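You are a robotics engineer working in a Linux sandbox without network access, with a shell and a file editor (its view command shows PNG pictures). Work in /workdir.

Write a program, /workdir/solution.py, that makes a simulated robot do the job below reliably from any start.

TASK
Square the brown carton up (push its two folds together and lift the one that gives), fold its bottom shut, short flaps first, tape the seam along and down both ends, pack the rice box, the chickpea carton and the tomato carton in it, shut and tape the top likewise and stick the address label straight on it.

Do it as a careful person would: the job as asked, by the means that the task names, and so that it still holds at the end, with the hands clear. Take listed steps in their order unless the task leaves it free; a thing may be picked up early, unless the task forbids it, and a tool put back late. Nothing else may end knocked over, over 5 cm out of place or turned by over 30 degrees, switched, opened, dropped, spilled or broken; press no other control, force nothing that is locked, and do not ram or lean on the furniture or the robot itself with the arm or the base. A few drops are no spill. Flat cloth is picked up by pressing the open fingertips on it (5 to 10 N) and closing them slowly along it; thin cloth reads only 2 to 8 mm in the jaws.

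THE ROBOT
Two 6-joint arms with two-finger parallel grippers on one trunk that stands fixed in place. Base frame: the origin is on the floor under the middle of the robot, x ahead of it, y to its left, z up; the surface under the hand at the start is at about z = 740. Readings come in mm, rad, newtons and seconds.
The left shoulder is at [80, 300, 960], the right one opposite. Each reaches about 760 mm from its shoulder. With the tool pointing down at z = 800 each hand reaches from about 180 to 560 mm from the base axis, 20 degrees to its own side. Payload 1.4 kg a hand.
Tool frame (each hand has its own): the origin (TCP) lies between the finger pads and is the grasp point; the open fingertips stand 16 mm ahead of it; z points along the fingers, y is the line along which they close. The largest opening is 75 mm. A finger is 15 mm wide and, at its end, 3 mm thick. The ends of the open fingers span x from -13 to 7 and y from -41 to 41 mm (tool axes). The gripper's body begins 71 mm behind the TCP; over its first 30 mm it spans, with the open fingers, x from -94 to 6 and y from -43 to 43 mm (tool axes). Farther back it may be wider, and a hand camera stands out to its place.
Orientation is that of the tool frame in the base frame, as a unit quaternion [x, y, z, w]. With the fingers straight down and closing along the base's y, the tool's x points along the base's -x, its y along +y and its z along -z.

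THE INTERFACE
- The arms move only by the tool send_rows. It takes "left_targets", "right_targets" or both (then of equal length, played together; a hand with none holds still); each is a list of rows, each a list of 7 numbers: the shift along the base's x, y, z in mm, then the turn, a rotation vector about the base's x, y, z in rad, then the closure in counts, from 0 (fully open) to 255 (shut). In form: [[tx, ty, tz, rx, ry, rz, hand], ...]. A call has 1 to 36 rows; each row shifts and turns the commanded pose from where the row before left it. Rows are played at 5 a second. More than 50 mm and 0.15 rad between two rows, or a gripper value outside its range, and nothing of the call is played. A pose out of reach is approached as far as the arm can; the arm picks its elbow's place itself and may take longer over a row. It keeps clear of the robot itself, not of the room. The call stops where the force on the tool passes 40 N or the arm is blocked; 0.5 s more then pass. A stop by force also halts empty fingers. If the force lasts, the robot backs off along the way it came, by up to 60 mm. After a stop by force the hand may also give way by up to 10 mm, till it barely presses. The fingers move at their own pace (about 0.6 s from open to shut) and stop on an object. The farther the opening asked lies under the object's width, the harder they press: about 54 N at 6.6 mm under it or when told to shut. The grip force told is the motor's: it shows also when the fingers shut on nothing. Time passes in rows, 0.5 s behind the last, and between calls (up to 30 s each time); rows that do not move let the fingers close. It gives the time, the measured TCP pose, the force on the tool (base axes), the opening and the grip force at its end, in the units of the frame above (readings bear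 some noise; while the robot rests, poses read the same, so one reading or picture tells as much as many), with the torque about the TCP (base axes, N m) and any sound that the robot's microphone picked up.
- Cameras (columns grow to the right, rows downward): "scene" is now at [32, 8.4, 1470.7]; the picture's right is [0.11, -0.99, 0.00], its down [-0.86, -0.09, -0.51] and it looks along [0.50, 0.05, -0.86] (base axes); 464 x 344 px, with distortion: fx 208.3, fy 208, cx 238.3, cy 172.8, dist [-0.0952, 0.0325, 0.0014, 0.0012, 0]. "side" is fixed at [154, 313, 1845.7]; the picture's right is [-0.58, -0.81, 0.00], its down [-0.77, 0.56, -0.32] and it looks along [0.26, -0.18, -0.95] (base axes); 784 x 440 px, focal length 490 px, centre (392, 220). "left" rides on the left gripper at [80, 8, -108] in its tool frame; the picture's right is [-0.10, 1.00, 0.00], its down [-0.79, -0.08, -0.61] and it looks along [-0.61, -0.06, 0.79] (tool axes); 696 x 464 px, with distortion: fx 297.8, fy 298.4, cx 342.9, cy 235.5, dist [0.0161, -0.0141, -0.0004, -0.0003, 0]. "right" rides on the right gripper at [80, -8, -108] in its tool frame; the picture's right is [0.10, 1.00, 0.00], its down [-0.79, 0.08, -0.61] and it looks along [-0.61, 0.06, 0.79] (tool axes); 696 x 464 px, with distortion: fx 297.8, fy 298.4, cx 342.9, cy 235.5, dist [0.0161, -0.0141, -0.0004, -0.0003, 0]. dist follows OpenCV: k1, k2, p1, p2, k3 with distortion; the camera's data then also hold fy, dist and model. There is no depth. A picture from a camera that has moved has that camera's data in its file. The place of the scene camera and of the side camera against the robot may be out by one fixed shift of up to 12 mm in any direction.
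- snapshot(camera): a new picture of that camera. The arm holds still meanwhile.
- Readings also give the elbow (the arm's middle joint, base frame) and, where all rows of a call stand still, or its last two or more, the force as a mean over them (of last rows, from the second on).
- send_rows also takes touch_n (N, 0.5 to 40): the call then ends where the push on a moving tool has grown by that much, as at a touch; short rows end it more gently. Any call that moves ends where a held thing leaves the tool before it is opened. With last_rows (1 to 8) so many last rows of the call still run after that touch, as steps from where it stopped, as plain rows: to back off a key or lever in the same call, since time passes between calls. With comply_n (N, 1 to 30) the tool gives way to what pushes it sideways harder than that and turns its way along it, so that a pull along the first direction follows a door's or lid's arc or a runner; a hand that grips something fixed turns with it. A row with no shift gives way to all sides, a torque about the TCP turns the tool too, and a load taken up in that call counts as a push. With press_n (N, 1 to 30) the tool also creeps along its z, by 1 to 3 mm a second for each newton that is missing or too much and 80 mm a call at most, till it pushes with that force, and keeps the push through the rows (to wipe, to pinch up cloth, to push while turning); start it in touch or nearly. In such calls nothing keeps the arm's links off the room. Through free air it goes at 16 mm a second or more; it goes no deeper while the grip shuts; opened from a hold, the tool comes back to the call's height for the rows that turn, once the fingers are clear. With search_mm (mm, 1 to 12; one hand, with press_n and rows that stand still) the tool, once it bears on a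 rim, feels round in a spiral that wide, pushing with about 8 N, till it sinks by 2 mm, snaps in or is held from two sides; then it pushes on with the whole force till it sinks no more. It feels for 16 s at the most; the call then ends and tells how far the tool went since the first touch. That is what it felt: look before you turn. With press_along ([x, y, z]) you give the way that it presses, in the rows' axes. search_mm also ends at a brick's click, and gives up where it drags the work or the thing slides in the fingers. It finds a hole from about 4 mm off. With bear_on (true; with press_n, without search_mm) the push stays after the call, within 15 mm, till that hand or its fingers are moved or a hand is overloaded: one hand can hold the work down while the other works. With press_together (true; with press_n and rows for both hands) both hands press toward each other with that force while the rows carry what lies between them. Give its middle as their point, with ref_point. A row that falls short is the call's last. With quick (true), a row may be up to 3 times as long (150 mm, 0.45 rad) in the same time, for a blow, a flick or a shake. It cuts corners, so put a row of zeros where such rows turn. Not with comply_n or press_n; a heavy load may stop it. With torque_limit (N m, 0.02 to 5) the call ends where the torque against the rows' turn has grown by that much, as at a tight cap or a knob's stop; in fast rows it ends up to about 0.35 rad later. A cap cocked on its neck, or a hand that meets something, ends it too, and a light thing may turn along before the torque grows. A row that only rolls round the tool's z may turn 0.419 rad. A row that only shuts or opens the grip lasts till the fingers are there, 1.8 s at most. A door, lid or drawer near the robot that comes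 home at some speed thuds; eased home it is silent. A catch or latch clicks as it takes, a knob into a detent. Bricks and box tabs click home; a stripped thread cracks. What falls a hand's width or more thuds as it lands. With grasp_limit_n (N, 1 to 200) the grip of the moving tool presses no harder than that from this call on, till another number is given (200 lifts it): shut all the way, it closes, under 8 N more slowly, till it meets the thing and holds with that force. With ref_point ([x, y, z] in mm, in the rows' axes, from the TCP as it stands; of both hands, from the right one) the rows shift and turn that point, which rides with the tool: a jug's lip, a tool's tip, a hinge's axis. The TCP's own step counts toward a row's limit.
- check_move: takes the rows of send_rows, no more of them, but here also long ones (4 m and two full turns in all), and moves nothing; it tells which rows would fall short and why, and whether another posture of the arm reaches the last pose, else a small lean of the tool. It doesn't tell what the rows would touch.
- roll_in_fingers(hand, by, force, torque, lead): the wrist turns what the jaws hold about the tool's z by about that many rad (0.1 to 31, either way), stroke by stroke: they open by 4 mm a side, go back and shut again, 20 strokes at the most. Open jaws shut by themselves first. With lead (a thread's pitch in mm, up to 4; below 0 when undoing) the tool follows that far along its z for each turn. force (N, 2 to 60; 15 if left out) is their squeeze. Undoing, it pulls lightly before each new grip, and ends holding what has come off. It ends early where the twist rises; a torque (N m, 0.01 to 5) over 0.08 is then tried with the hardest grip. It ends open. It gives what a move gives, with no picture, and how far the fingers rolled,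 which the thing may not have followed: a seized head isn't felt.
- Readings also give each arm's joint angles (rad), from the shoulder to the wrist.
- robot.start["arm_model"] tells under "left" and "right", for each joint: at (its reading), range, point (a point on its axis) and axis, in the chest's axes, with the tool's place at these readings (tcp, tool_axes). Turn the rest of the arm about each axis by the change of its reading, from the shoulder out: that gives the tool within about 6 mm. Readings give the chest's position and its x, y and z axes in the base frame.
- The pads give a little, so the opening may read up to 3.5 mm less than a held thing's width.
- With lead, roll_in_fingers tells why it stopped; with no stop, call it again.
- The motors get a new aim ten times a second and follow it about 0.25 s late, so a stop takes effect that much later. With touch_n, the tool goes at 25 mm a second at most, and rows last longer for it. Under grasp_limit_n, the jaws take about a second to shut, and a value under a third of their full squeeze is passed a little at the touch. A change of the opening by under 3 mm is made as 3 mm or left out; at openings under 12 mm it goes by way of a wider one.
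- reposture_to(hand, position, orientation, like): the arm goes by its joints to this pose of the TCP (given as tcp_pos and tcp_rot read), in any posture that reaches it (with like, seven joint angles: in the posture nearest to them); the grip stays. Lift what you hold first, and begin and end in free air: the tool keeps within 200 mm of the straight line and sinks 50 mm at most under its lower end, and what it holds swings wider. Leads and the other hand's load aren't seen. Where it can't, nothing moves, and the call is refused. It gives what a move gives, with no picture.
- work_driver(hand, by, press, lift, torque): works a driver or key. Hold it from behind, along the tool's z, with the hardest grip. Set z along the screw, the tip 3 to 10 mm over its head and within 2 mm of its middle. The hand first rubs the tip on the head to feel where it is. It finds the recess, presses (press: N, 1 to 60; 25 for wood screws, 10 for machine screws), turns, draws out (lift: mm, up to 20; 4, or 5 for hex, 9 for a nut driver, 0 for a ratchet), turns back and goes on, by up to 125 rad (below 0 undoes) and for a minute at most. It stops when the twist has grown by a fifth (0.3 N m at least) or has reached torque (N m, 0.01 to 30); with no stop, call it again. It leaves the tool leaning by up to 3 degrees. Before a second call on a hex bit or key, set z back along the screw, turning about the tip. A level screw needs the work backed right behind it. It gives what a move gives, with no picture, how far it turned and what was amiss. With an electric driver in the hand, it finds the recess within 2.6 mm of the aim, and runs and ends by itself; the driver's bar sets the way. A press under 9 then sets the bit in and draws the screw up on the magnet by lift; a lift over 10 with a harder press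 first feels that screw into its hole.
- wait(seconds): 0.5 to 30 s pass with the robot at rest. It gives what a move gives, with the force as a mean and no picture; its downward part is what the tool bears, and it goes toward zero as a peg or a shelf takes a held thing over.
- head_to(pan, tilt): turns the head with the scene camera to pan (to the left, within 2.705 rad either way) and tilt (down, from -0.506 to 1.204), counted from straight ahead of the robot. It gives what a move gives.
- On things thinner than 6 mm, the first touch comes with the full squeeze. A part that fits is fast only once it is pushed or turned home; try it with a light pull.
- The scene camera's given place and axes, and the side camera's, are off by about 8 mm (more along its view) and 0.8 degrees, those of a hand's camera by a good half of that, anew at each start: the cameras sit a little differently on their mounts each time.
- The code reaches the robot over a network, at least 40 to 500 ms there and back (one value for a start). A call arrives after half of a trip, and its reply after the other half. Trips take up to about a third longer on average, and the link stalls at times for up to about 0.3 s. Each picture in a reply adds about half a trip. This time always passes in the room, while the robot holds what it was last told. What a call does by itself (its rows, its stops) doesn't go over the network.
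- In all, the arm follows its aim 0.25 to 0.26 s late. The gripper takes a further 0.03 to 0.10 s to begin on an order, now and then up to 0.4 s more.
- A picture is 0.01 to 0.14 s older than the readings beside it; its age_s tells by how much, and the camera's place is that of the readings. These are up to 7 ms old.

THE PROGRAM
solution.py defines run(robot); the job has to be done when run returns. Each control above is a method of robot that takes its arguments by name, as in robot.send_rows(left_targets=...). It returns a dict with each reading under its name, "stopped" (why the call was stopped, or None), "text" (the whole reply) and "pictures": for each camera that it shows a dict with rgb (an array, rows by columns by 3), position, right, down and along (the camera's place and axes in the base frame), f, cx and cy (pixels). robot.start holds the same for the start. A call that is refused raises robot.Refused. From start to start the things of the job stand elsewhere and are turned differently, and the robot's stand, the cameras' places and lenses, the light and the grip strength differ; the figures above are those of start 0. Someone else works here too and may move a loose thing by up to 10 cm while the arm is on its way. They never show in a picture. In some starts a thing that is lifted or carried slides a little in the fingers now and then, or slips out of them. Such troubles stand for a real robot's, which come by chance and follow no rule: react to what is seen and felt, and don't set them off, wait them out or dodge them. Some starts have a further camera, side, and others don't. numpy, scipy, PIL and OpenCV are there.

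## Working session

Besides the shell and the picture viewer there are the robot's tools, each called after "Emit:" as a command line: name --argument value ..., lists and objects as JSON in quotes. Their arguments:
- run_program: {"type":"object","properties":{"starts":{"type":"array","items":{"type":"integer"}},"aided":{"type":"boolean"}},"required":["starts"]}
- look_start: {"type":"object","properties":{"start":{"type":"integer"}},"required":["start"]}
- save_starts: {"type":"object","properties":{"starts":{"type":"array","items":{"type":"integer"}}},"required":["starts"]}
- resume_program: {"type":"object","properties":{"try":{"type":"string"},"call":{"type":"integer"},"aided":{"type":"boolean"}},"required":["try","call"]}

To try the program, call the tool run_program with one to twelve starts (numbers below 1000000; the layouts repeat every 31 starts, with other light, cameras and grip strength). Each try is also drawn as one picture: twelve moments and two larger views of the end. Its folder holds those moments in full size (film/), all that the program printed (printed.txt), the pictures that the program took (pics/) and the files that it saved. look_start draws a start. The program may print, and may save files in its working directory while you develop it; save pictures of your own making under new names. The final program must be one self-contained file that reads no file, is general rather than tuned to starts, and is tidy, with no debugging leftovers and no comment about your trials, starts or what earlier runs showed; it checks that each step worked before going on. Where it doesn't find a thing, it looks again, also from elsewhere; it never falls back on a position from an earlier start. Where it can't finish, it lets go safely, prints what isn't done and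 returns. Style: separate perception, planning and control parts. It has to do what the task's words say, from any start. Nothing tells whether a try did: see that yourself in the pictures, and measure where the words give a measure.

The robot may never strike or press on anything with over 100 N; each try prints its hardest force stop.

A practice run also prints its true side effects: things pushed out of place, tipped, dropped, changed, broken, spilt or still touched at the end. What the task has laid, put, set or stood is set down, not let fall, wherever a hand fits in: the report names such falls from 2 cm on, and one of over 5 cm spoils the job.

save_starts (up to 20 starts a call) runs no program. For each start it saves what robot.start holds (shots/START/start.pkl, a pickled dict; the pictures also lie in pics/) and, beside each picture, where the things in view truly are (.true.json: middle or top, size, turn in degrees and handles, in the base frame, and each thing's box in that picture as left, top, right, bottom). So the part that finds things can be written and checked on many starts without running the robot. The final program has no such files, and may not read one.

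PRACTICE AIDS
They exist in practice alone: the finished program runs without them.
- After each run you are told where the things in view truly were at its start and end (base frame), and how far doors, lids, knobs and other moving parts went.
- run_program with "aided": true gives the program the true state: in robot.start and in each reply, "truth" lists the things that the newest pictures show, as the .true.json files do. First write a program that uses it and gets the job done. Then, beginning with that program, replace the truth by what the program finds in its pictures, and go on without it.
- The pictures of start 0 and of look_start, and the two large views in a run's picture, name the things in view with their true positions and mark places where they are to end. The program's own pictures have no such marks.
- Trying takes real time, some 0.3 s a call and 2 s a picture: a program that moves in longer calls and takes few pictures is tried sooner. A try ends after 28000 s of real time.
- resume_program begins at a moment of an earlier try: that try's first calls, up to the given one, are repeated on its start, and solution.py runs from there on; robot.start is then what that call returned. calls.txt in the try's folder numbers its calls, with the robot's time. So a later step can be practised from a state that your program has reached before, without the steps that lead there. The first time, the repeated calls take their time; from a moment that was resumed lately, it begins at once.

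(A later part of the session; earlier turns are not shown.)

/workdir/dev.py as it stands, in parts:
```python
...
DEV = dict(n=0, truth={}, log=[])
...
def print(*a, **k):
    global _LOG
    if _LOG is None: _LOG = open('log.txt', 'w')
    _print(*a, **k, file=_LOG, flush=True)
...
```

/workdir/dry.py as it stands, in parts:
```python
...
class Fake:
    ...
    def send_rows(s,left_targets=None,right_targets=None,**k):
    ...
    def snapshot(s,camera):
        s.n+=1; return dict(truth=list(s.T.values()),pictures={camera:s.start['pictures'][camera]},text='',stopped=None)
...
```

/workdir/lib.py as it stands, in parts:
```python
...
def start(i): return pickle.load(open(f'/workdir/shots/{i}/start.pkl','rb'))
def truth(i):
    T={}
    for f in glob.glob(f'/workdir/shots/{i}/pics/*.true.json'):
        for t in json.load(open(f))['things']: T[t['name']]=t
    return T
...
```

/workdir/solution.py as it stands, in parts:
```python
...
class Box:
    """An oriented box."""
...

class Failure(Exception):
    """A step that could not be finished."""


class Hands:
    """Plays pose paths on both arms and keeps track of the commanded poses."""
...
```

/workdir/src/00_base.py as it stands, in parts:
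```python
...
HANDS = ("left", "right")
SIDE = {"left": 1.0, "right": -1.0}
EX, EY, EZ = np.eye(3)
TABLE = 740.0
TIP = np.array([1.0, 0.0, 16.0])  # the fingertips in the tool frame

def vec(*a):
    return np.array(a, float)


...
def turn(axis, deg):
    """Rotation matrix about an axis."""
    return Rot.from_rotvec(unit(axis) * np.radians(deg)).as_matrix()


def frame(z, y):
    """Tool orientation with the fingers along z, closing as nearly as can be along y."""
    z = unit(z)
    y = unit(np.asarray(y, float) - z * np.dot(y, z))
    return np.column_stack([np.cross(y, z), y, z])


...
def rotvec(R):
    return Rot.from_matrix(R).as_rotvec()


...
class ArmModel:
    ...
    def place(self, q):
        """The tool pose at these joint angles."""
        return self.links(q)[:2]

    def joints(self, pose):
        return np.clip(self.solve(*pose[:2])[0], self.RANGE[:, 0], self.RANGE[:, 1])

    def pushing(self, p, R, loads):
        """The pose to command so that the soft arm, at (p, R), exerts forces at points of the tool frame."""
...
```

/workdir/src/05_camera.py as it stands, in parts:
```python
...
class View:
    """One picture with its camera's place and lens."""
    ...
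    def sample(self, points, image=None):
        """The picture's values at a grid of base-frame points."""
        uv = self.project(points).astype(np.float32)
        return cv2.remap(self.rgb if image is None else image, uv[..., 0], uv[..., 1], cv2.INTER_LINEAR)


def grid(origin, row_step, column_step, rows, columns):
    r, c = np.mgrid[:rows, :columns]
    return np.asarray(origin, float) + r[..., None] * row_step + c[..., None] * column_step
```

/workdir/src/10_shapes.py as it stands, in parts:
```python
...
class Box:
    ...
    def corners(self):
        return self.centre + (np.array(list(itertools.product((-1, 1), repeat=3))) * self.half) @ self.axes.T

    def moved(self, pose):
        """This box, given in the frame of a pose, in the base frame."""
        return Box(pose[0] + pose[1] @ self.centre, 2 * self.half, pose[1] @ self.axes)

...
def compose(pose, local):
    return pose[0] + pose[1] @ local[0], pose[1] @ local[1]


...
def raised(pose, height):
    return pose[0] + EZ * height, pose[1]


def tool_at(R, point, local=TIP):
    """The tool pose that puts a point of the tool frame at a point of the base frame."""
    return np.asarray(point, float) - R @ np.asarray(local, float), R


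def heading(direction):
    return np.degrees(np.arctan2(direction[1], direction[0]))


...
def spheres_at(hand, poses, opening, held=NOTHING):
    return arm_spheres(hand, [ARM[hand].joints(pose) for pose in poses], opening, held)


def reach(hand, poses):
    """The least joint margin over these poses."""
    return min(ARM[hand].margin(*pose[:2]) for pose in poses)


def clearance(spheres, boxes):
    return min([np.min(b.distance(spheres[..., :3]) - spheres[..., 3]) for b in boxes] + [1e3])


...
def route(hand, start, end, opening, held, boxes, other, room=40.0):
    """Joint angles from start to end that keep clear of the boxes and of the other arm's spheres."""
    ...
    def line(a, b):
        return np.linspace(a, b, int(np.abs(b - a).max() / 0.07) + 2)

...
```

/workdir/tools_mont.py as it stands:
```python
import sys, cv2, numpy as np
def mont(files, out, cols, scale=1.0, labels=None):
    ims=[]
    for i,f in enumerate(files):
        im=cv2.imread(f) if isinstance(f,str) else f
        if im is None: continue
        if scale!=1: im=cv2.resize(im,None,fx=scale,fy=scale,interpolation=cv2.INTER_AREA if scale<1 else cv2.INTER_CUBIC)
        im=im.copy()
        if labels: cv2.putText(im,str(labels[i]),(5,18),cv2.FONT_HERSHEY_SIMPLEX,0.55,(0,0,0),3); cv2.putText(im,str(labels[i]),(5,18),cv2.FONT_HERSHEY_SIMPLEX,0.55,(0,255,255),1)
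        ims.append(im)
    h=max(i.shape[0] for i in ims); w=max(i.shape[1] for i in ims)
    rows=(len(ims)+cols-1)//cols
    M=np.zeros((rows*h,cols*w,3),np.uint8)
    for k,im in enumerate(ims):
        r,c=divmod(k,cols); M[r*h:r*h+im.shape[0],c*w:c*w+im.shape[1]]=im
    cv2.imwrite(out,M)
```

```bash
cd /workdir; cat > src/08_things.py <<'E'
E
rm src/08_things.py; cat > src/12_things.py <<'E'


# ---------------------------------------------------------------- planning: the things of the job

ITEMS = {"rice box": (135, 56, 40), "chickpea carton": (125, 56, 42), "tomato carton": (95, 54, 38)}
GUN, FEEDER = "tape gun", "label feeder"

# The gun's frame, as it lies: x to its nose, z up, the origin in the middle of its outline.
GUN_PARTS = [Box((-89, -17, 0), (128, 26, 36)), Box((36, 7.5, 0), (104, 104, 58)), Box((112, -30, 0), (82, 62, 58))]
GUN_HEIGHT, GUN_WEIGHT, GUN_MASS_CENTRE = 29.0, 4.4, vec(20, 0, 0)
ROLLER, ROLLER_RADIUS = vec(141.5, -50.5, 0), 12.0


class Carton:
    """The carton's measures and where it is. Its frame: x along the seams, y from its top to its bottom."""
    LENGTH, WIDTH, BOARD, FLAP = 240.0, 170.0, 3.5, 85.0
    SHORT_HINGE, LONG_HINGE = 47.0, 50.5

    def __init__(self, xy, psi, tip=0.0, flat=False, shut=0):
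        """psi: heading of its x. tip: 0 on its side, 90 bottom up, -90 upright. shut: how many ends are."""
        self.psi, self.tip, self.flat, self.shut = psi, tip, flat, shut
        self.left = turn(EZ, psi)[:, 0]
        self.ahead = np.cross(self.left, EZ)
        self.axes = turn(EZ, psi) @ turn(EX, tip)
        bottom, top = (self.LONG_HINGE + (self.BOARD if shut > k else self.FLAP) for k in (0, 1))
        if flat:
            self.local = Box((-self.WIDTH / 2, 0, 0), (self.LENGTH + self.WIDTH, bottom + top, 14))
        else:
            self.local = Box((0, (bottom - top) / 2, 0),
                             (self.LENGTH + 2 * self.BOARD, bottom + top, self.WIDTH + 2 * self.BOARD))
        self.centre = vec(xy[0], xy[1], TABLE - np.min(self.local.corners() @ self.axes[2]))
        self.pose = self.centre, self.axes
        self.box = self.local.moved(self.pose)

    def but(self, **changes):
        return Carton(**{**dict(xy=self.centre, psi=self.psi, tip=self.tip, flat=self.flat, shut=self.shut), **changes})

    def point(self, left, ahead, height):
        """A point by its offsets from the carton's middle and its height in the base frame."""
        return self.centre * vec(1, 1, 0) + self.left * left + self.ahead * ahead + EZ * height


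class Room:
    """Where everything is believed to be."""
    FIXED = [Box((800, 0, TABLE - 100), (1200, 2400, 200)), Box((0, 0, 835), (260, 900, 80)),
             Box((0, 0, 1200), (110, 110, 700)), Box((60, 300, 930), (110, 110, 130)), Box((60, -300, 930), (110, 110, 130))]

    def __init__(self):
        self.poses = {}
        self.carton = None
        self.edge = 0.0

    @staticmethod
    def parts(name):
        return GUN_PARTS if name == GUN else [Box((0, 0, 0), ITEMS.get(name, (124, 150, 76)))]

    def boxes(self, *without):
        """The obstacles but for the named ones."""
        found = [part.moved(pose) for name, pose in self.poses.items() if name not in without for part in self.parts(name)]
        if "carton" not in without:
            found += [self.carton.box]
        back = Box((self.edge + 640, 0, TABLE + 150), (400, 2400, 300))
        return found + [back] + self.FIXED[("table" in without):]

    def spheres(self, name, pose):
        return np.vstack([part.moved(pose).spheres() for part in self.parts(name)])
E
cat > src/15_plans.py <<'E'


# ---------------------------------------------------------------- planning: grasps, places and paths

def best(candidates, score, what):
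    """The candidate with the highest score, which has to be above zero."""
    top, choice = max(((score(c), c) for c in candidates), key=lambda pair: pair[0])
    print('    best', what, round(top, 2), choice if len(str(choice)) < 60 else '')  # DEV
    if top <= 0:
        raise Failure("no way to " + what)
    return choice


def fitness(hand, poses, opening, boxes, held=NOTHING):
    """1 for poses well within reach and clear of the boxes, 0 or less for those that are not."""
    margin = reach(hand, poses) / 0.2
    if margin <= 0:
        return margin
    return min(1.0, margin, clearance(spheres_at(hand, poses, opening, held), boxes) / 25)


def grasp_from_above(point, flipped, lean):
    """A tool pose in a lying thing's frame that closes across the thing's y."""
    R = turn(EY, -lean) @ frame(-EZ, EY)
    return np.array(point, float), turn(EZ, 180) @ R if flipped else R


def gun_grasps():
    return [grasp_from_above((-80, -17, -3), False, lean) for lean in (10, 20, 30)]


TAPING_GRASP = grasp_from_above((-45, -17, -5), True, 0)


def item_grasps(name):
    return [grasp_from_above((0, 0, ITEMS[name][2] / 2 - 12), flipped, lean)
            for lean in (5, 15, 25, 35) for flipped in (False, True)]


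def grasp_fitness(hand, room, name, pose, grasp, lift=60):
    tool = compose(pose, grasp)
    return fitness(hand, [tool, raised(tool, lift)], 75, room.boxes(name, "table", "carton"))


class Squaring:
    """Fingertip paths that raise the flat carton: the left tip at the fold that stays down, the right at the other."""
    OPEN, BEYOND = 90.0, 131.0

    def __init__(self, carton, room):
        self.carton = carton
        self.left, self.ahead = carton.left, carton.ahead
        self.low = carton.point(carton.LENGTH / 2, 0, TABLE)
        self.slide = float(np.clip(carton.centre[1] - 10, 0, carton.WIDTH))
        boxes = room.boxes(GUN, "table", "carton", *ITEMS)
        self.lean = {h: best((15, 0, 8, 22, 30) if h == "left" else (0, 8, 15, 22, 30),
                             lambda lean: fitness(h, self.sweep(h, lean), 0, boxes), "reach the folds") for h in HANDS}

    def tool(self, hand, angle, lean=None):
        tilt = -45 if hand == "left" else np.interp(angle, (0, 30, 90, 120), (45, 60, 60, 45))
        lean = self.lean[hand] if lean is None else lean
        return turn(self.ahead, tilt) @ turn(self.left, -lean) @ frame(-EZ, self.left)

    def fold(self, hand, angle):
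        """Where a hand's fold is when the carton is open by that angle."""
        low = self.low - self.left * self.slide * np.clip((angle - 30) / 60, 0, 1)
        if hand == "left":
            return low
        spoke = turn(self.ahead, angle) @ -self.left
        return low - self.left * Carton.LENGTH + spoke * Carton.WIDTH * vec(1, 1, 1) + EZ * Carton.BOARD

    def sweep(self, hand, lean=None):
        outside = self.fold(hand, 0) + self.left * SIDE[hand] * 30
        angles = (0, 30, 60, 90) + ((self.BEYOND,) if hand == "right" else ())
        return [tool_at(self.tool(hand, 0, lean), outside + EZ * up) for up in (60, 0)] + \
               [tool_at(self.tool(hand, a, lean), self.fold(hand, a)) for a in angles]
E
sed -i 's/spoke = turn(self.ahead, angle) @ -self.left/spoke = EZ * np.sin(np.radians(angle)) - self.left * np.cos(np.radians(angle))/; s/ \* vec(1, 1, 1) + EZ \* Carton.BOARD/ + EZ * Carton.BOARD/' src/15_plans.py
cat > src/20_control.py <<'E'


# ---------------------------------------------------------------- control

class Hands:
    """Plays paths on both arms. A waypoint is a pose, with a list of (force, tool point) if the tool is to push."""

    def __init__(self, robot, room):
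        self.robot, self.room = robot, room
        self.read = robot.start
        self.aim = {h: self.pose(h) for h in HANDS}
        self.goal = dict(self.aim)
        self.closure = {h: 0 for h in HANDS}
        self.weight = {h: [] for h in HANDS}
        self.held = {h: NOTHING for h in HANDS}

    def pose(self, hand):
        return (np.array(self.read[hand + "_tcp_pos"], float),
                Rot.from_quat(self.read[hand + "_tcp_rot"]).as_matrix())

    def tip(self, hand):
        return compose(self.pose(hand), (TIP, np.eye(3)))[0]

    def force(self, hand):
        return np.array(self.read[hand + "_ft_force"], float)

    def opening(self, hand):
        return float(self.read[hand + "_opening"])

    def set_opening(self, hand, mm):
        """The opening that the next rows of this hand ask for."""
        self.closure[hand] = int(np.clip(round(255 * (1 - mm / 75.0)), 0, 255))

    def command(self, hand, waypoint):
        return ARM[hand].pushing(*waypoint[:2], self.weight[hand] + (waypoint[2] if len(waypoint) > 2 else []))

    def rows(self, paths, speed, spin):
        """Rows for each hand; the hands pass their waypoints together."""
        rows = {h: [] for h in paths}
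        at = {h: self.aim[h] for h in paths}
        for k in range(max(len(p) for p in paths.values())):
            steps = {}
            for h, path in paths.items():
                p, R = self.command(h, path[min(k, len(path) - 1)])
                steps[h] = np.concatenate([p - at[h][0], rotvec(R @ at[h][1].T)])
                at[h] = p, R
            n = max(max(np.linalg.norm(s[:3]) / min(speed / 5, 48), np.linalg.norm(s[3:]) / min(spin / 5, 0.145))
                    for s in steps.values())
            n = max(1, int(np.ceil(n - 1e-6)))
            for h, s in steps.items():
                rows[h] += [s / n] * n
        return rows

    def send(self, rows, **options):
        """One call of the robot. True if all rows were played."""
        self.read = self.robot.send_rows(**options, **{
            h + "_targets": [[float(x) for x in row] + [self.closure[h]] for row in r] for h, r in rows.items()})
        ended = bool(self.read["stopped"]) or "out of reach" in self.read["text"]
        for h, r in rows.items():
            if ended or "press_n" in options:
                self.aim[h] = self.goal[h] = self.pose(h)
            else:
                for row in r:
                    self.aim[h] = self.aim[h][0] + row[:3], Rot.from_rotvec(row[3:]).as_matrix() @ self.aim[h][1]
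        self.trace(rows)  # DEV
        return not ended

    def play(self, paths, speed=200.0, spin=0.7, rest=0, **options):
        """Moves the hands through their waypoints. True if they went all the way."""
        rows = {h: r + [np.zeros(6)] * rest for h, r in self.rows(paths, speed, spin).items()}
        self.goal.update({h: path[-1][:2] for h, path in paths.items()})
        return all(self.send({h: r[first:first + 36] for h, r in rows.items()}, **options)
                   for first in range(0, len(next(iter(rows.values()))), 36))

    def go(self, hand, *waypoints, **options):
        return self.play({hand: list(waypoints)}, **options)

    def shift(self, hand, d, **options):
        return self.go(hand, (self.goal[hand][0] + d, self.goal[hand][1]), **options)

    def grip(self, hand, mm, rest=3, **options):
        """Opens or shuts the fingers where they are; gives the opening."""
        self.set_opening(hand, mm)
        self.send({hand: [np.zeros(6)] * (rest + 1)}, **options)
        return self.opening(hand)

    def settle(self, *hands):
        """In free air: lets the next rows make up what the tool lies off its goal."""
        for h in hands:
            self.aim[h] = self.command(h, self.pose(h))

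    def spheres(self, hand):
        return spheres_at(hand, [self.pose(hand)], self.opening(hand), self.held[hand])[0]

    def move(self, hand, pose, *without):
        """Takes a hand to a pose on a path that is clear of the room, but for the named things."""
        other = HANDS[hand == "left"]
        opening = max(self.opening(hand), 75 * (1 - self.closure[hand] / 255))
        for _ in range(2):
            q = route(hand, ARM[hand].joints(self.pose(hand)), ARM[hand].joints(pose), opening, self.held[hand],
                      self.room.boxes(*without), self.spheres(other))
            if q is None:
                raise Failure("no free way for the %s hand" % hand)
            through = self.play({hand: thinned(list(zip(*ARM[hand].place(q[:-1]))) + [pose])}, speed=240.0)
            self.settle(hand)
            if through or np.linalg.norm(self.pose(hand)[0] - pose[0]) < 12:
                self.goal[hand] = pose
                return
        raise Failure("the %s hand was held up on its way" % hand)

    def picture(self, camera):
        reply = self.robot.snapshot(camera=camera)
        self.seen(camera, reply)  # DEV
        return reply["pictures"][camera]


def thinned(poses):
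    """Leaves out poses that are less than a row apart."""
    kept = [poses[0]]
    for pose, after in zip(poses[1:], poses[2:]):
        if np.linalg.norm(after[0] - kept[-1][0]) > 46 or np.linalg.norm(rotvec(after[1] @ kept[-1][1].T)) > 0.135:
            kept.append(pose)
    return kept + poses[1:][-1:]
E
python3 - <<'E'
s=open('src/00_base.py').read()
s=s.replace('''def vec(*a):''','''class Failure(Exception):
    """A step that could not be finished."""


def vec(*a):''',1)
open('src/00_base.py','w').write(s)
E
cat >> lib.py <<'E'
def true_room(T):
    room=Room()
    for n in ITEMS:
        room.poses[n]=(np.array(T[n]['centre']),turn(EZ,T[n]['yaw']))
    if 'red tape gun' in T: room.poses[GUN]=(np.array(T['red tape gun']['centre']),turn(EZ,T['red tape gun']['yaw']))
    l=T['address label']; Rl=turn(EZ,l['yaw']); room.poses[FEEDER]=(np.array(l['centre'])+Rl[:,1]*15-EZ*38,Rl)
    room.carton=Carton(T['brown carton']['centre'],T['brown carton']['yaw']+180,flat=True)
    room.edge=min(room.parts(n)[0].moved(room.poses[n]).corners()[:,0].min() for n in ITEMS)
    return room
E
python3 - <<'E'
from lib import *
import builtins
for i in range(31):
    T=truth(i)
    if 'brown carton' not in T: continue
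    room=true_room(T); room.edge=330
    try: s=Squaring(room.carton,room)
    except Failure as e: print(i,e)
E
```

```text
    best reach the folds 1.0 15
    best reach the folds 1.0 0
    best reach the folds 1.0 0
    best reach the folds 1.0 15
    best reach the folds -0.25 0
2 no way to reach the folds
    best reach the folds 1.0 30
    best reach the folds 1.0 22
    best reach the folds -0.24 30
4 no way to reach the folds
    best reach the folds 1.0 15
    best reach the folds 1.0 15
    best reach the folds 1.0 15
    best reach the folds 1.0 15
    best reach the folds 1.0 15
    best reach the folds 0.05 30
    best reach the folds 0.12 30
    best reach the folds 1.0 8
    best reach the folds 1.0 15
    best reach the folds 1.0 15
    best reach the folds 1.0 15
    best reach the folds 1.0 0
    best reach the folds -0.67 30
11 no way to reach the folds
    best reach the folds 0.35 30
    best reach the folds 1.0 0
    best reach the folds 1.0 15
    best reach the folds 1.0 8
    best reach the folds -0.58 30
14 no way to reach the folds
    best reach the folds -0.56 30
15 no way to reach the folds
    best reach the folds 1.0 15
    best reach the folds 1.0 8
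    best reach the folds 1.0 15
    best reach the folds 1.0 0
    best reach the folds 1.0 15
    best reach the folds -1.33 30
18 no way to reach the folds
    best reach the folds -0.24 30
19 no way to reach the folds
    best reach the folds 1.0 15
    best reach the folds 1.0 22
    best reach the folds 0.26 30
    best reach the folds 1.0 0
    best reach the folds 1.0 15
    best reach the folds 1.0 15
    best reach the folds 1.0 15
    best reach the folds 1.0 0
    best reach the folds 1.0 15
    best reach the folds 1.0 0
    best reach the folds -0.24 30
25 no way to reach the folds
    best reach the folds 1.0 15
    best reach the folds 1.0 8
    best reach the folds -0.43 30
27 no way to reach the folds
    best reach the folds 1.0 15
    best reach the folds 1.0 8
    best reach the folds 1.0 15
    best reach the folds 1.0 8
```

```bash
cd /workdir; python3 - <<'E'
from lib import *
ims=[]
for i in range(0,31):
    v=View(start(i)['pictures']['scene'])
    im=v.sample(grid((1100,800,740),vec(-5,0,0),vec(0,-5,0),200,320))[:,:,::-1].copy()
    for x in (300,400,700,800): cv2.line(im,(0,(1100-x)//5),(8,(1100-x)//5),(0,0,255)); cv2.line(im,(312,(1100-x)//5),(320,(1100-x)//5),(0,0,255))
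    cv2.putText(im,str(i),(12,15),0,0.5,(255,0,0),2); ims.append(im)
ims=[ims[i] for i in (0,2,3,4,5,7,8,9,13,15,16,18,20,22,25,30)]
cv2.imwrite('v/a.png',np.vstack([np.hstack(ims[k:k+4]) for k in range(0,16,4)]))
E
```

```text
(no output)
```

View /workdir/v/a.png

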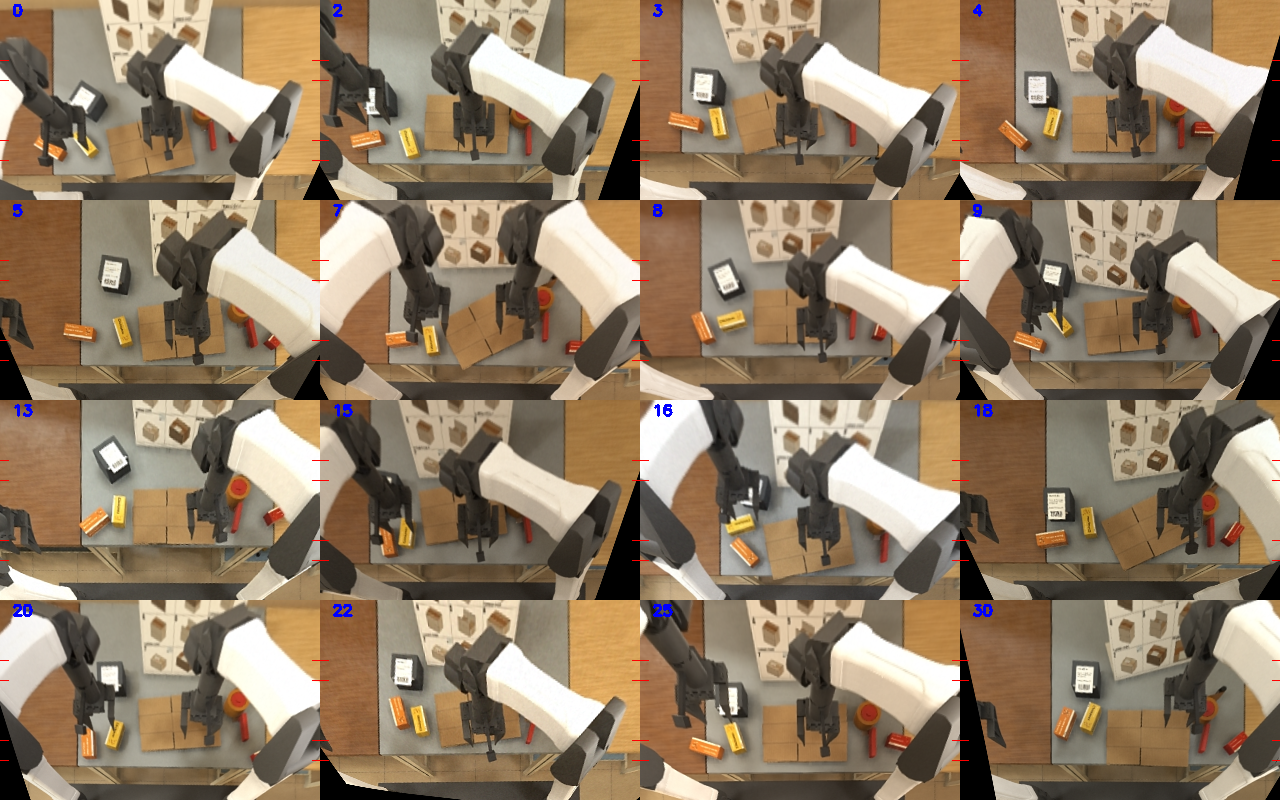

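```bash
cd /workdir; python3 - <<'E'
s=open('src/12_things.py').read()
s=s.replace('''        return GUN_PARTS if name == GUN else [Box((0, 0, 0), ITEMS.get(name, (124, 150, 76)))]''','''        return {GUN: GUN_PARTS, FEEDER: FEEDER_PARTS}.get(name) or [Box((0, 0, 0), ITEMS[name])]''')
s=s.replace('''

class Carton:''','''
# The feeder in the frame of the label that lies on it: y away from the label's free end.
LABEL = (76.0, 114.0)
FEEDER_HEIGHT = 75.0
FEEDER_PARTS = [Box((0, 26, -37.5), (120, 118, 75)), Box((0, 0, 0), LABEL + (3,))]


class Carton:''',1)
s=s.replace("back = Box((self.edge + 640, 0, TABLE + 150), (400, 2400, 300))","back = Box((self.edge + 600, -50, TABLE + 200), (400, 560, 400))")
open('src/12_things.py','w').write(s)
s=open('lib.py').read()
s=s.replace("np.array(l['centre'])+Rl[:,1]*15-EZ*38","np.array(l['centre'])")
open('lib.py','w').write(s)
E
python3 - <<'E'
from lib import *
T=truth(0); print(T['label feeder'],T['address label']); print(turn(EZ,-123)[:,1]*26)
for i in range(31):
    T=truth(i)
    if 'brown carton' not in T: continue
    room=true_room(T); c=room.carton; A=c.point(120,0,740); B=[p.moved(room.poses[FEEDER]) for p in FEEDER_PARTS]
    out=[]
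    for tilt in (35,45):
        for lean in (0,15,25,35,45):
            R=turn(c.ahead,-tilt)@turn(c.left,-lean)@frame(-EZ,c.left)
            P=[tool_at(R,A+c.left*o+c.ahead*(-10)) for o in (0,28)]
            out.append('%4d%s'%(min(99,clearance(spheres_at('left',P,0),B)),'!' if reach('left',P)<0.2 else ' '))
    if min(int(o[:4]) for o in out)<25 or '!' in ''.join(out): print('%2d'%i,''.join(out))
E
```

```text
{'name': 'label feeder', 'centre': [566.0, 353.0, 777.0], 'size': [120.0, 118.0, 75.0], 'yaw': -123.0, 'tilt': 0, 'foot_top_z': [740.0, 815.0], 'box': [348, 249, 442, 343]} {'name': 'address label', 'centre': [545.0, 368.0, 815.0], 'size': [76.0, 114.0, 0.0], 'yaw': -123.0, 'tilt': 0, 'foot_top_z': [814.0, 816.0], 'box': [369, 275, 440, 333]}
[ 21.8 -14.2   0. ]
 0   74   99   99   99!  99!  74   99   99   99!  99!
 1   99   99   99!  99!  99!  99   99   99!  99!  99!
 2   17   14    7    3   15   -4   -3   -3   -7   10 
 3    6   26   41   58   76    3   28   42   58   76 
 4  -12   -3    0   15   33  -17   -9    0   15   33 
 5   84   99   99   99   99   76   99   99   99   99!
 6   99   99   99   99   99   99   99   99   99   99!
 7   99   99   99   99!  99!  99   99   99!  99!  99!
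 8   -8    1   14   30   46  -17!   1   16   27   43 
10   46   71   87   99   99!  20   70   85   99   99!
11   18!  14    7    8    1    0!  -5   -4    2    1 
12    0   10   22   36   54  -16    7   22   36   54 
14  -12   -6   -4   11   29  -21   -9    0   11   24 
15  -20   -4    1   15   34  -27   -8    3   17   28 
16   93   99   99   99!  99!  97   99   99   99!  99!
17   30   52   68   84   99   23   53   68   84   99 
19  -13   -3    0   15   33  -17   -9    0   15   33 
21    0   12   28   42   59   -8   13   27   40   57 
25  -12   -3    0   15   33  -17   -9    0   15   33 
26   39   62   77   93   99   24   63   76   91   99!
27  -17   -8   -3   12   30  -17   -9   -4   12   30 
```

```bash
cd /workdir; python3 - <<'E'
s=open('src/15_plans.py').read()
s=s[:s.index('class Squaring:')]
s+='''class Squaring:
    """Fingertip paths that raise the flat carton: the left tip at the fold that stays down, the right at the other."""
    OUTSIDE, BEYOND = 28.0, 131.0

    def __init__(self, room):
        self.carton = room.carton
        self.left, self.ahead = self.carton.left, self.carton.ahead
        boxes = room.boxes(GUN, "table", "carton", *ITEMS)

        def score(hand, **choice):
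            vars(self).update(choice)
            return fitness(hand, self.sweep(hand), 0, boxes)

        self.push, self.left_lean = best(itertools.product((0, 20, 40, 60, 80), (15, 25, 5, 33)), lambda c: score(
            "left", push=c[0], left_lean=c[1]) - c[0] / 400, "reach the left fold")
        self.right_lean = best((0, 8, 15, 22, 30), lambda c: score("right", right_lean=c), "reach the right fold")

    def tool(self, hand, tilt):
        lean = self.left_lean if hand == "left" else self.right_lean
        return turn(self.ahead, -SIDE[hand] * tilt) @ turn(self.left, -lean) @ frame(-EZ, self.left)

    def fold(self, hand, angle):
        """Where a hand's fold is when the carton is open by that angle; it slides to the middle as it opens."""
        slide = np.clip(self.carton.centre[1] - self.push, 0, Carton.WIDTH) * np.clip((angle - 30) / 60, 0, 1)
        low = self.carton.point(Carton.LENGTH / 2 - self.push - slide, 0, TABLE)
        if hand == "left":
            return low
        spoke = EZ * np.sin(np.radians(angle)) - self.left * np.cos(np.radians(angle))
        return low - self.left * Carton.LENGTH + spoke * Carton.WIDTH + EZ * Carton.BOARD

    def at(self, hand, angle):
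        tilts = (40, 40, 45, 45) if hand == "left" else (45, 60, 60, 45)
        return tool_at(self.tool(hand, np.interp(angle, (0, 30, 90, 120), tilts)), self.fold(hand, angle))

    def outside(self, hand):
        """Where a fingertip comes down to the table."""
        if hand == "left":
            return tool_at(self.tool(hand, 10 if self.push else 40), self.fold(hand, 0) + self.left * (self.push + self.OUTSIDE))
        return tool_at(self.tool(hand, 45), self.fold(hand, 0) - self.left * self.OUTSIDE - EZ * Carton.BOARD)

    def sweep(self, hand):
        angles = (0, 30, 60, 90) + ((self.BEYOND,) if hand == "right" else ())
        return [raised(self.outside(hand), 60), self.outside(hand)] + [self.at(hand, a) for a in angles]


def parking(room, name, keep_clear, side, grasps, also=None):
    """The place nearest to where a thing is that is clear of some spheres, and the grasp to take it there."""
    now = room.poses[name]
    others = [b for n, pose in room.poses.items() if n != name for b in (part.moved(pose) for part in room.parts(n))]
    grasps = [g for g in grasps if grasp_fitness(side, room, name, now, g) > 0.3]
    places = [(vec(x, SIDE[side] * y, now[0][2]), turn(EZ, yaw)) for x in range(280, 660, 20) for y in range(240, 740, 20)
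              for yaw in range(-180, 180, 15)]
    places.sort(key=lambda p: np.linalg.norm(p[0] - now[0]) + 30 * np.linalg.norm(p[1] - now[1]))
    for place in places:
        parts = [part.moved(place) for part in room.parts(name)]
        if parts[len(parts) // 2].corners()[:, 0].min() < room.edge + 10:
            continue
        if also is not None and reach(side, [compose(place, also)]) < 0.15:
            continue
        if clearance(keep_clear, parts) < 25 or clearance(room.spheres(name, place), others) < 35:
            continue
        if also is not None and grasp_fitness(side, room, name, place, also) < 0.7:
            continue
        for grasp in grasps:
            if grasp_fitness(side, room, name, place, grasp) > 0.7:
                return place, grasp
    return None
'''
open('src/15_plans.py','w').write(s)
E
cat > t7.py <<'E'
from lib import *
import time,io,contextlib
for i in range(31):
    T=truth(i)
    if 'brown carton' not in T or 'red tape gun' not in T: continue
    room=true_room(T); t=time.time()
    with contextlib.redirect_stdout(io.StringIO()) as f:
        try: s=Squaring(room)
        except Failure as e: s=None
    out='%2d e%d '%(i,room.edge)+f.getvalue().replace('    best reach the','').replace('\n',' ')
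    if s:
        keep=np.vstack([spheres_at('right',s.sweep('right'),0).reshape(-1,4),room.carton.but(xy=room.carton.centre-s.left*s.push).box.spheres(),Box((470,-20,770),(280,440,60)).spheres()])
        for drop in (0,1):
            if drop: room.poses.pop('tomato carton')
            r=parking(room,GUN,keep,'right',gun_grasps(),TAPING_GRASP)
            out+=' | '+(str(r[0][0][:2].astype(int))+' %d'%heading(r[0][1][:,0]) if r else 'none')
    print(out,'%.1f'%(time.time()-t))
E
python3 t7.py
```

```text
 0 e292  left fold 1.0 (0, 15)  right fold 1.0 0  | [ 560 -380] 59 | [ 460 -400] 45 0.9
 1 e246  left fold 1.0 (0, 5)  right fold 1.0 15  | [ 560 -380] 59 | [ 560 -380] 59 0.9
 2 e295  left fold 0.95 (20, 15)  right fold 1.0 0  | [ 580 -460] -89 | [ 460 -420] 45 1.4
 3 e388  left fold 1.0 (0, 25)  right fold 1.0 22  | [ 500 -560] 29 | [ 460 -400] 45 1.0
 4 e329  left fold 0.9 (40, 33)  right fold 1.0 0  | [ 560 -460] 45 | [ 560 -460] 45 1.3
 7 e315  left fold 1.0 (0, 15)  right fold 0.14 30  | [ 540 -480] 45 | [ 540 -480] 45 1.2
 8 e381  left fold 0.95 (20, 33)  right fold 1.0 8  | [ 500 -560] 29 | [ 560 -460] 45 1.2
 9 e363  left fold 1.0 (0, 15)  right fold 1.0 15  | [ 420 -680] 15 | [ 520 -500] 45 1.4
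10 e288  left fold 1.0 (0, 15)  right fold 1.0 0  | [ 540 -460] -89 | [ 420 -500] 29 1.5
11 e314  left fold 0.95 (20, 15)  right fold 1.0 0  | [ 560 -380] 59 | [ 460 -400] 45 1.0
12 e318  left fold 0.95 (20, 25)  right fold 1.0 0  | [ 480 -600] 29 | [ 380 -480] -89 1.7
13 e412  left fold 1.0 (0, 15)  right fold 1.0 8  | none | [ 500 -540] 45 1.4
15 e302  left fold 0.9 (40, 33)  right fold 1.0 22  | [ 540 -480] 45 | [ 500 -420] 45 1.3
16 e260  left fold 1.0 (0, 15)  right fold 1.0 8  | [ 540 -440] 45 | [ 400 -480] 29 1.0
17 e314  left fold 1.0 (0, 15)  right fold 1.0 0  | [ 400 -660] 15 | [ 380 -460] -89 1.7
18 e343  left fold 1.0 (0, 15)  right fold -1.33 30  0.0
19 e291  left fold 0.9 (40, 33)  right fold 1.0 8  | [ 340 -720] 15 | [ 500 -580] 29 2.2
20 e291  left fold 1.0 (0, 15)  right fold 1.0 22  | [ 500 -580] 29 | [ 500 -580] 29 1.3
21 e321  left fold 1.0 (0, 33)  right fold 1.0 0  | [ 520 -500] 45 | [ 400 -440] -89 1.3
22 e411  left fold 1.0 (0, 15)  right fold 1.0 15  | none | [ 520 -460] 45 1.3
24 e315  left fold 1.0 (0, 15)  right fold 1.0 8  | [ 540 -460] 45 | [ 540 -460] 45 1.2
25 e290  left fold 0.9 (40, 33)  right fold 1.0 0  | [ 520 -500] -119 | [ 380 -460] -89 1.6
26 e279  left fold 1.0 (0, 15)  right fold 1.0 8  | [ 520 -480] 45 | [ 400 -480] 29 1.5
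27 e311  left fold 0.34 (60, 33)  right fold 1.0 0  | [ 560 -460] 45 | [ 560 -460] 45 1.3
30 e323  left fold 1.0 (0, 15)  right fold 1.0 8  | [ 540 -520] -89 | [ 540 -520] -89 1.4
```

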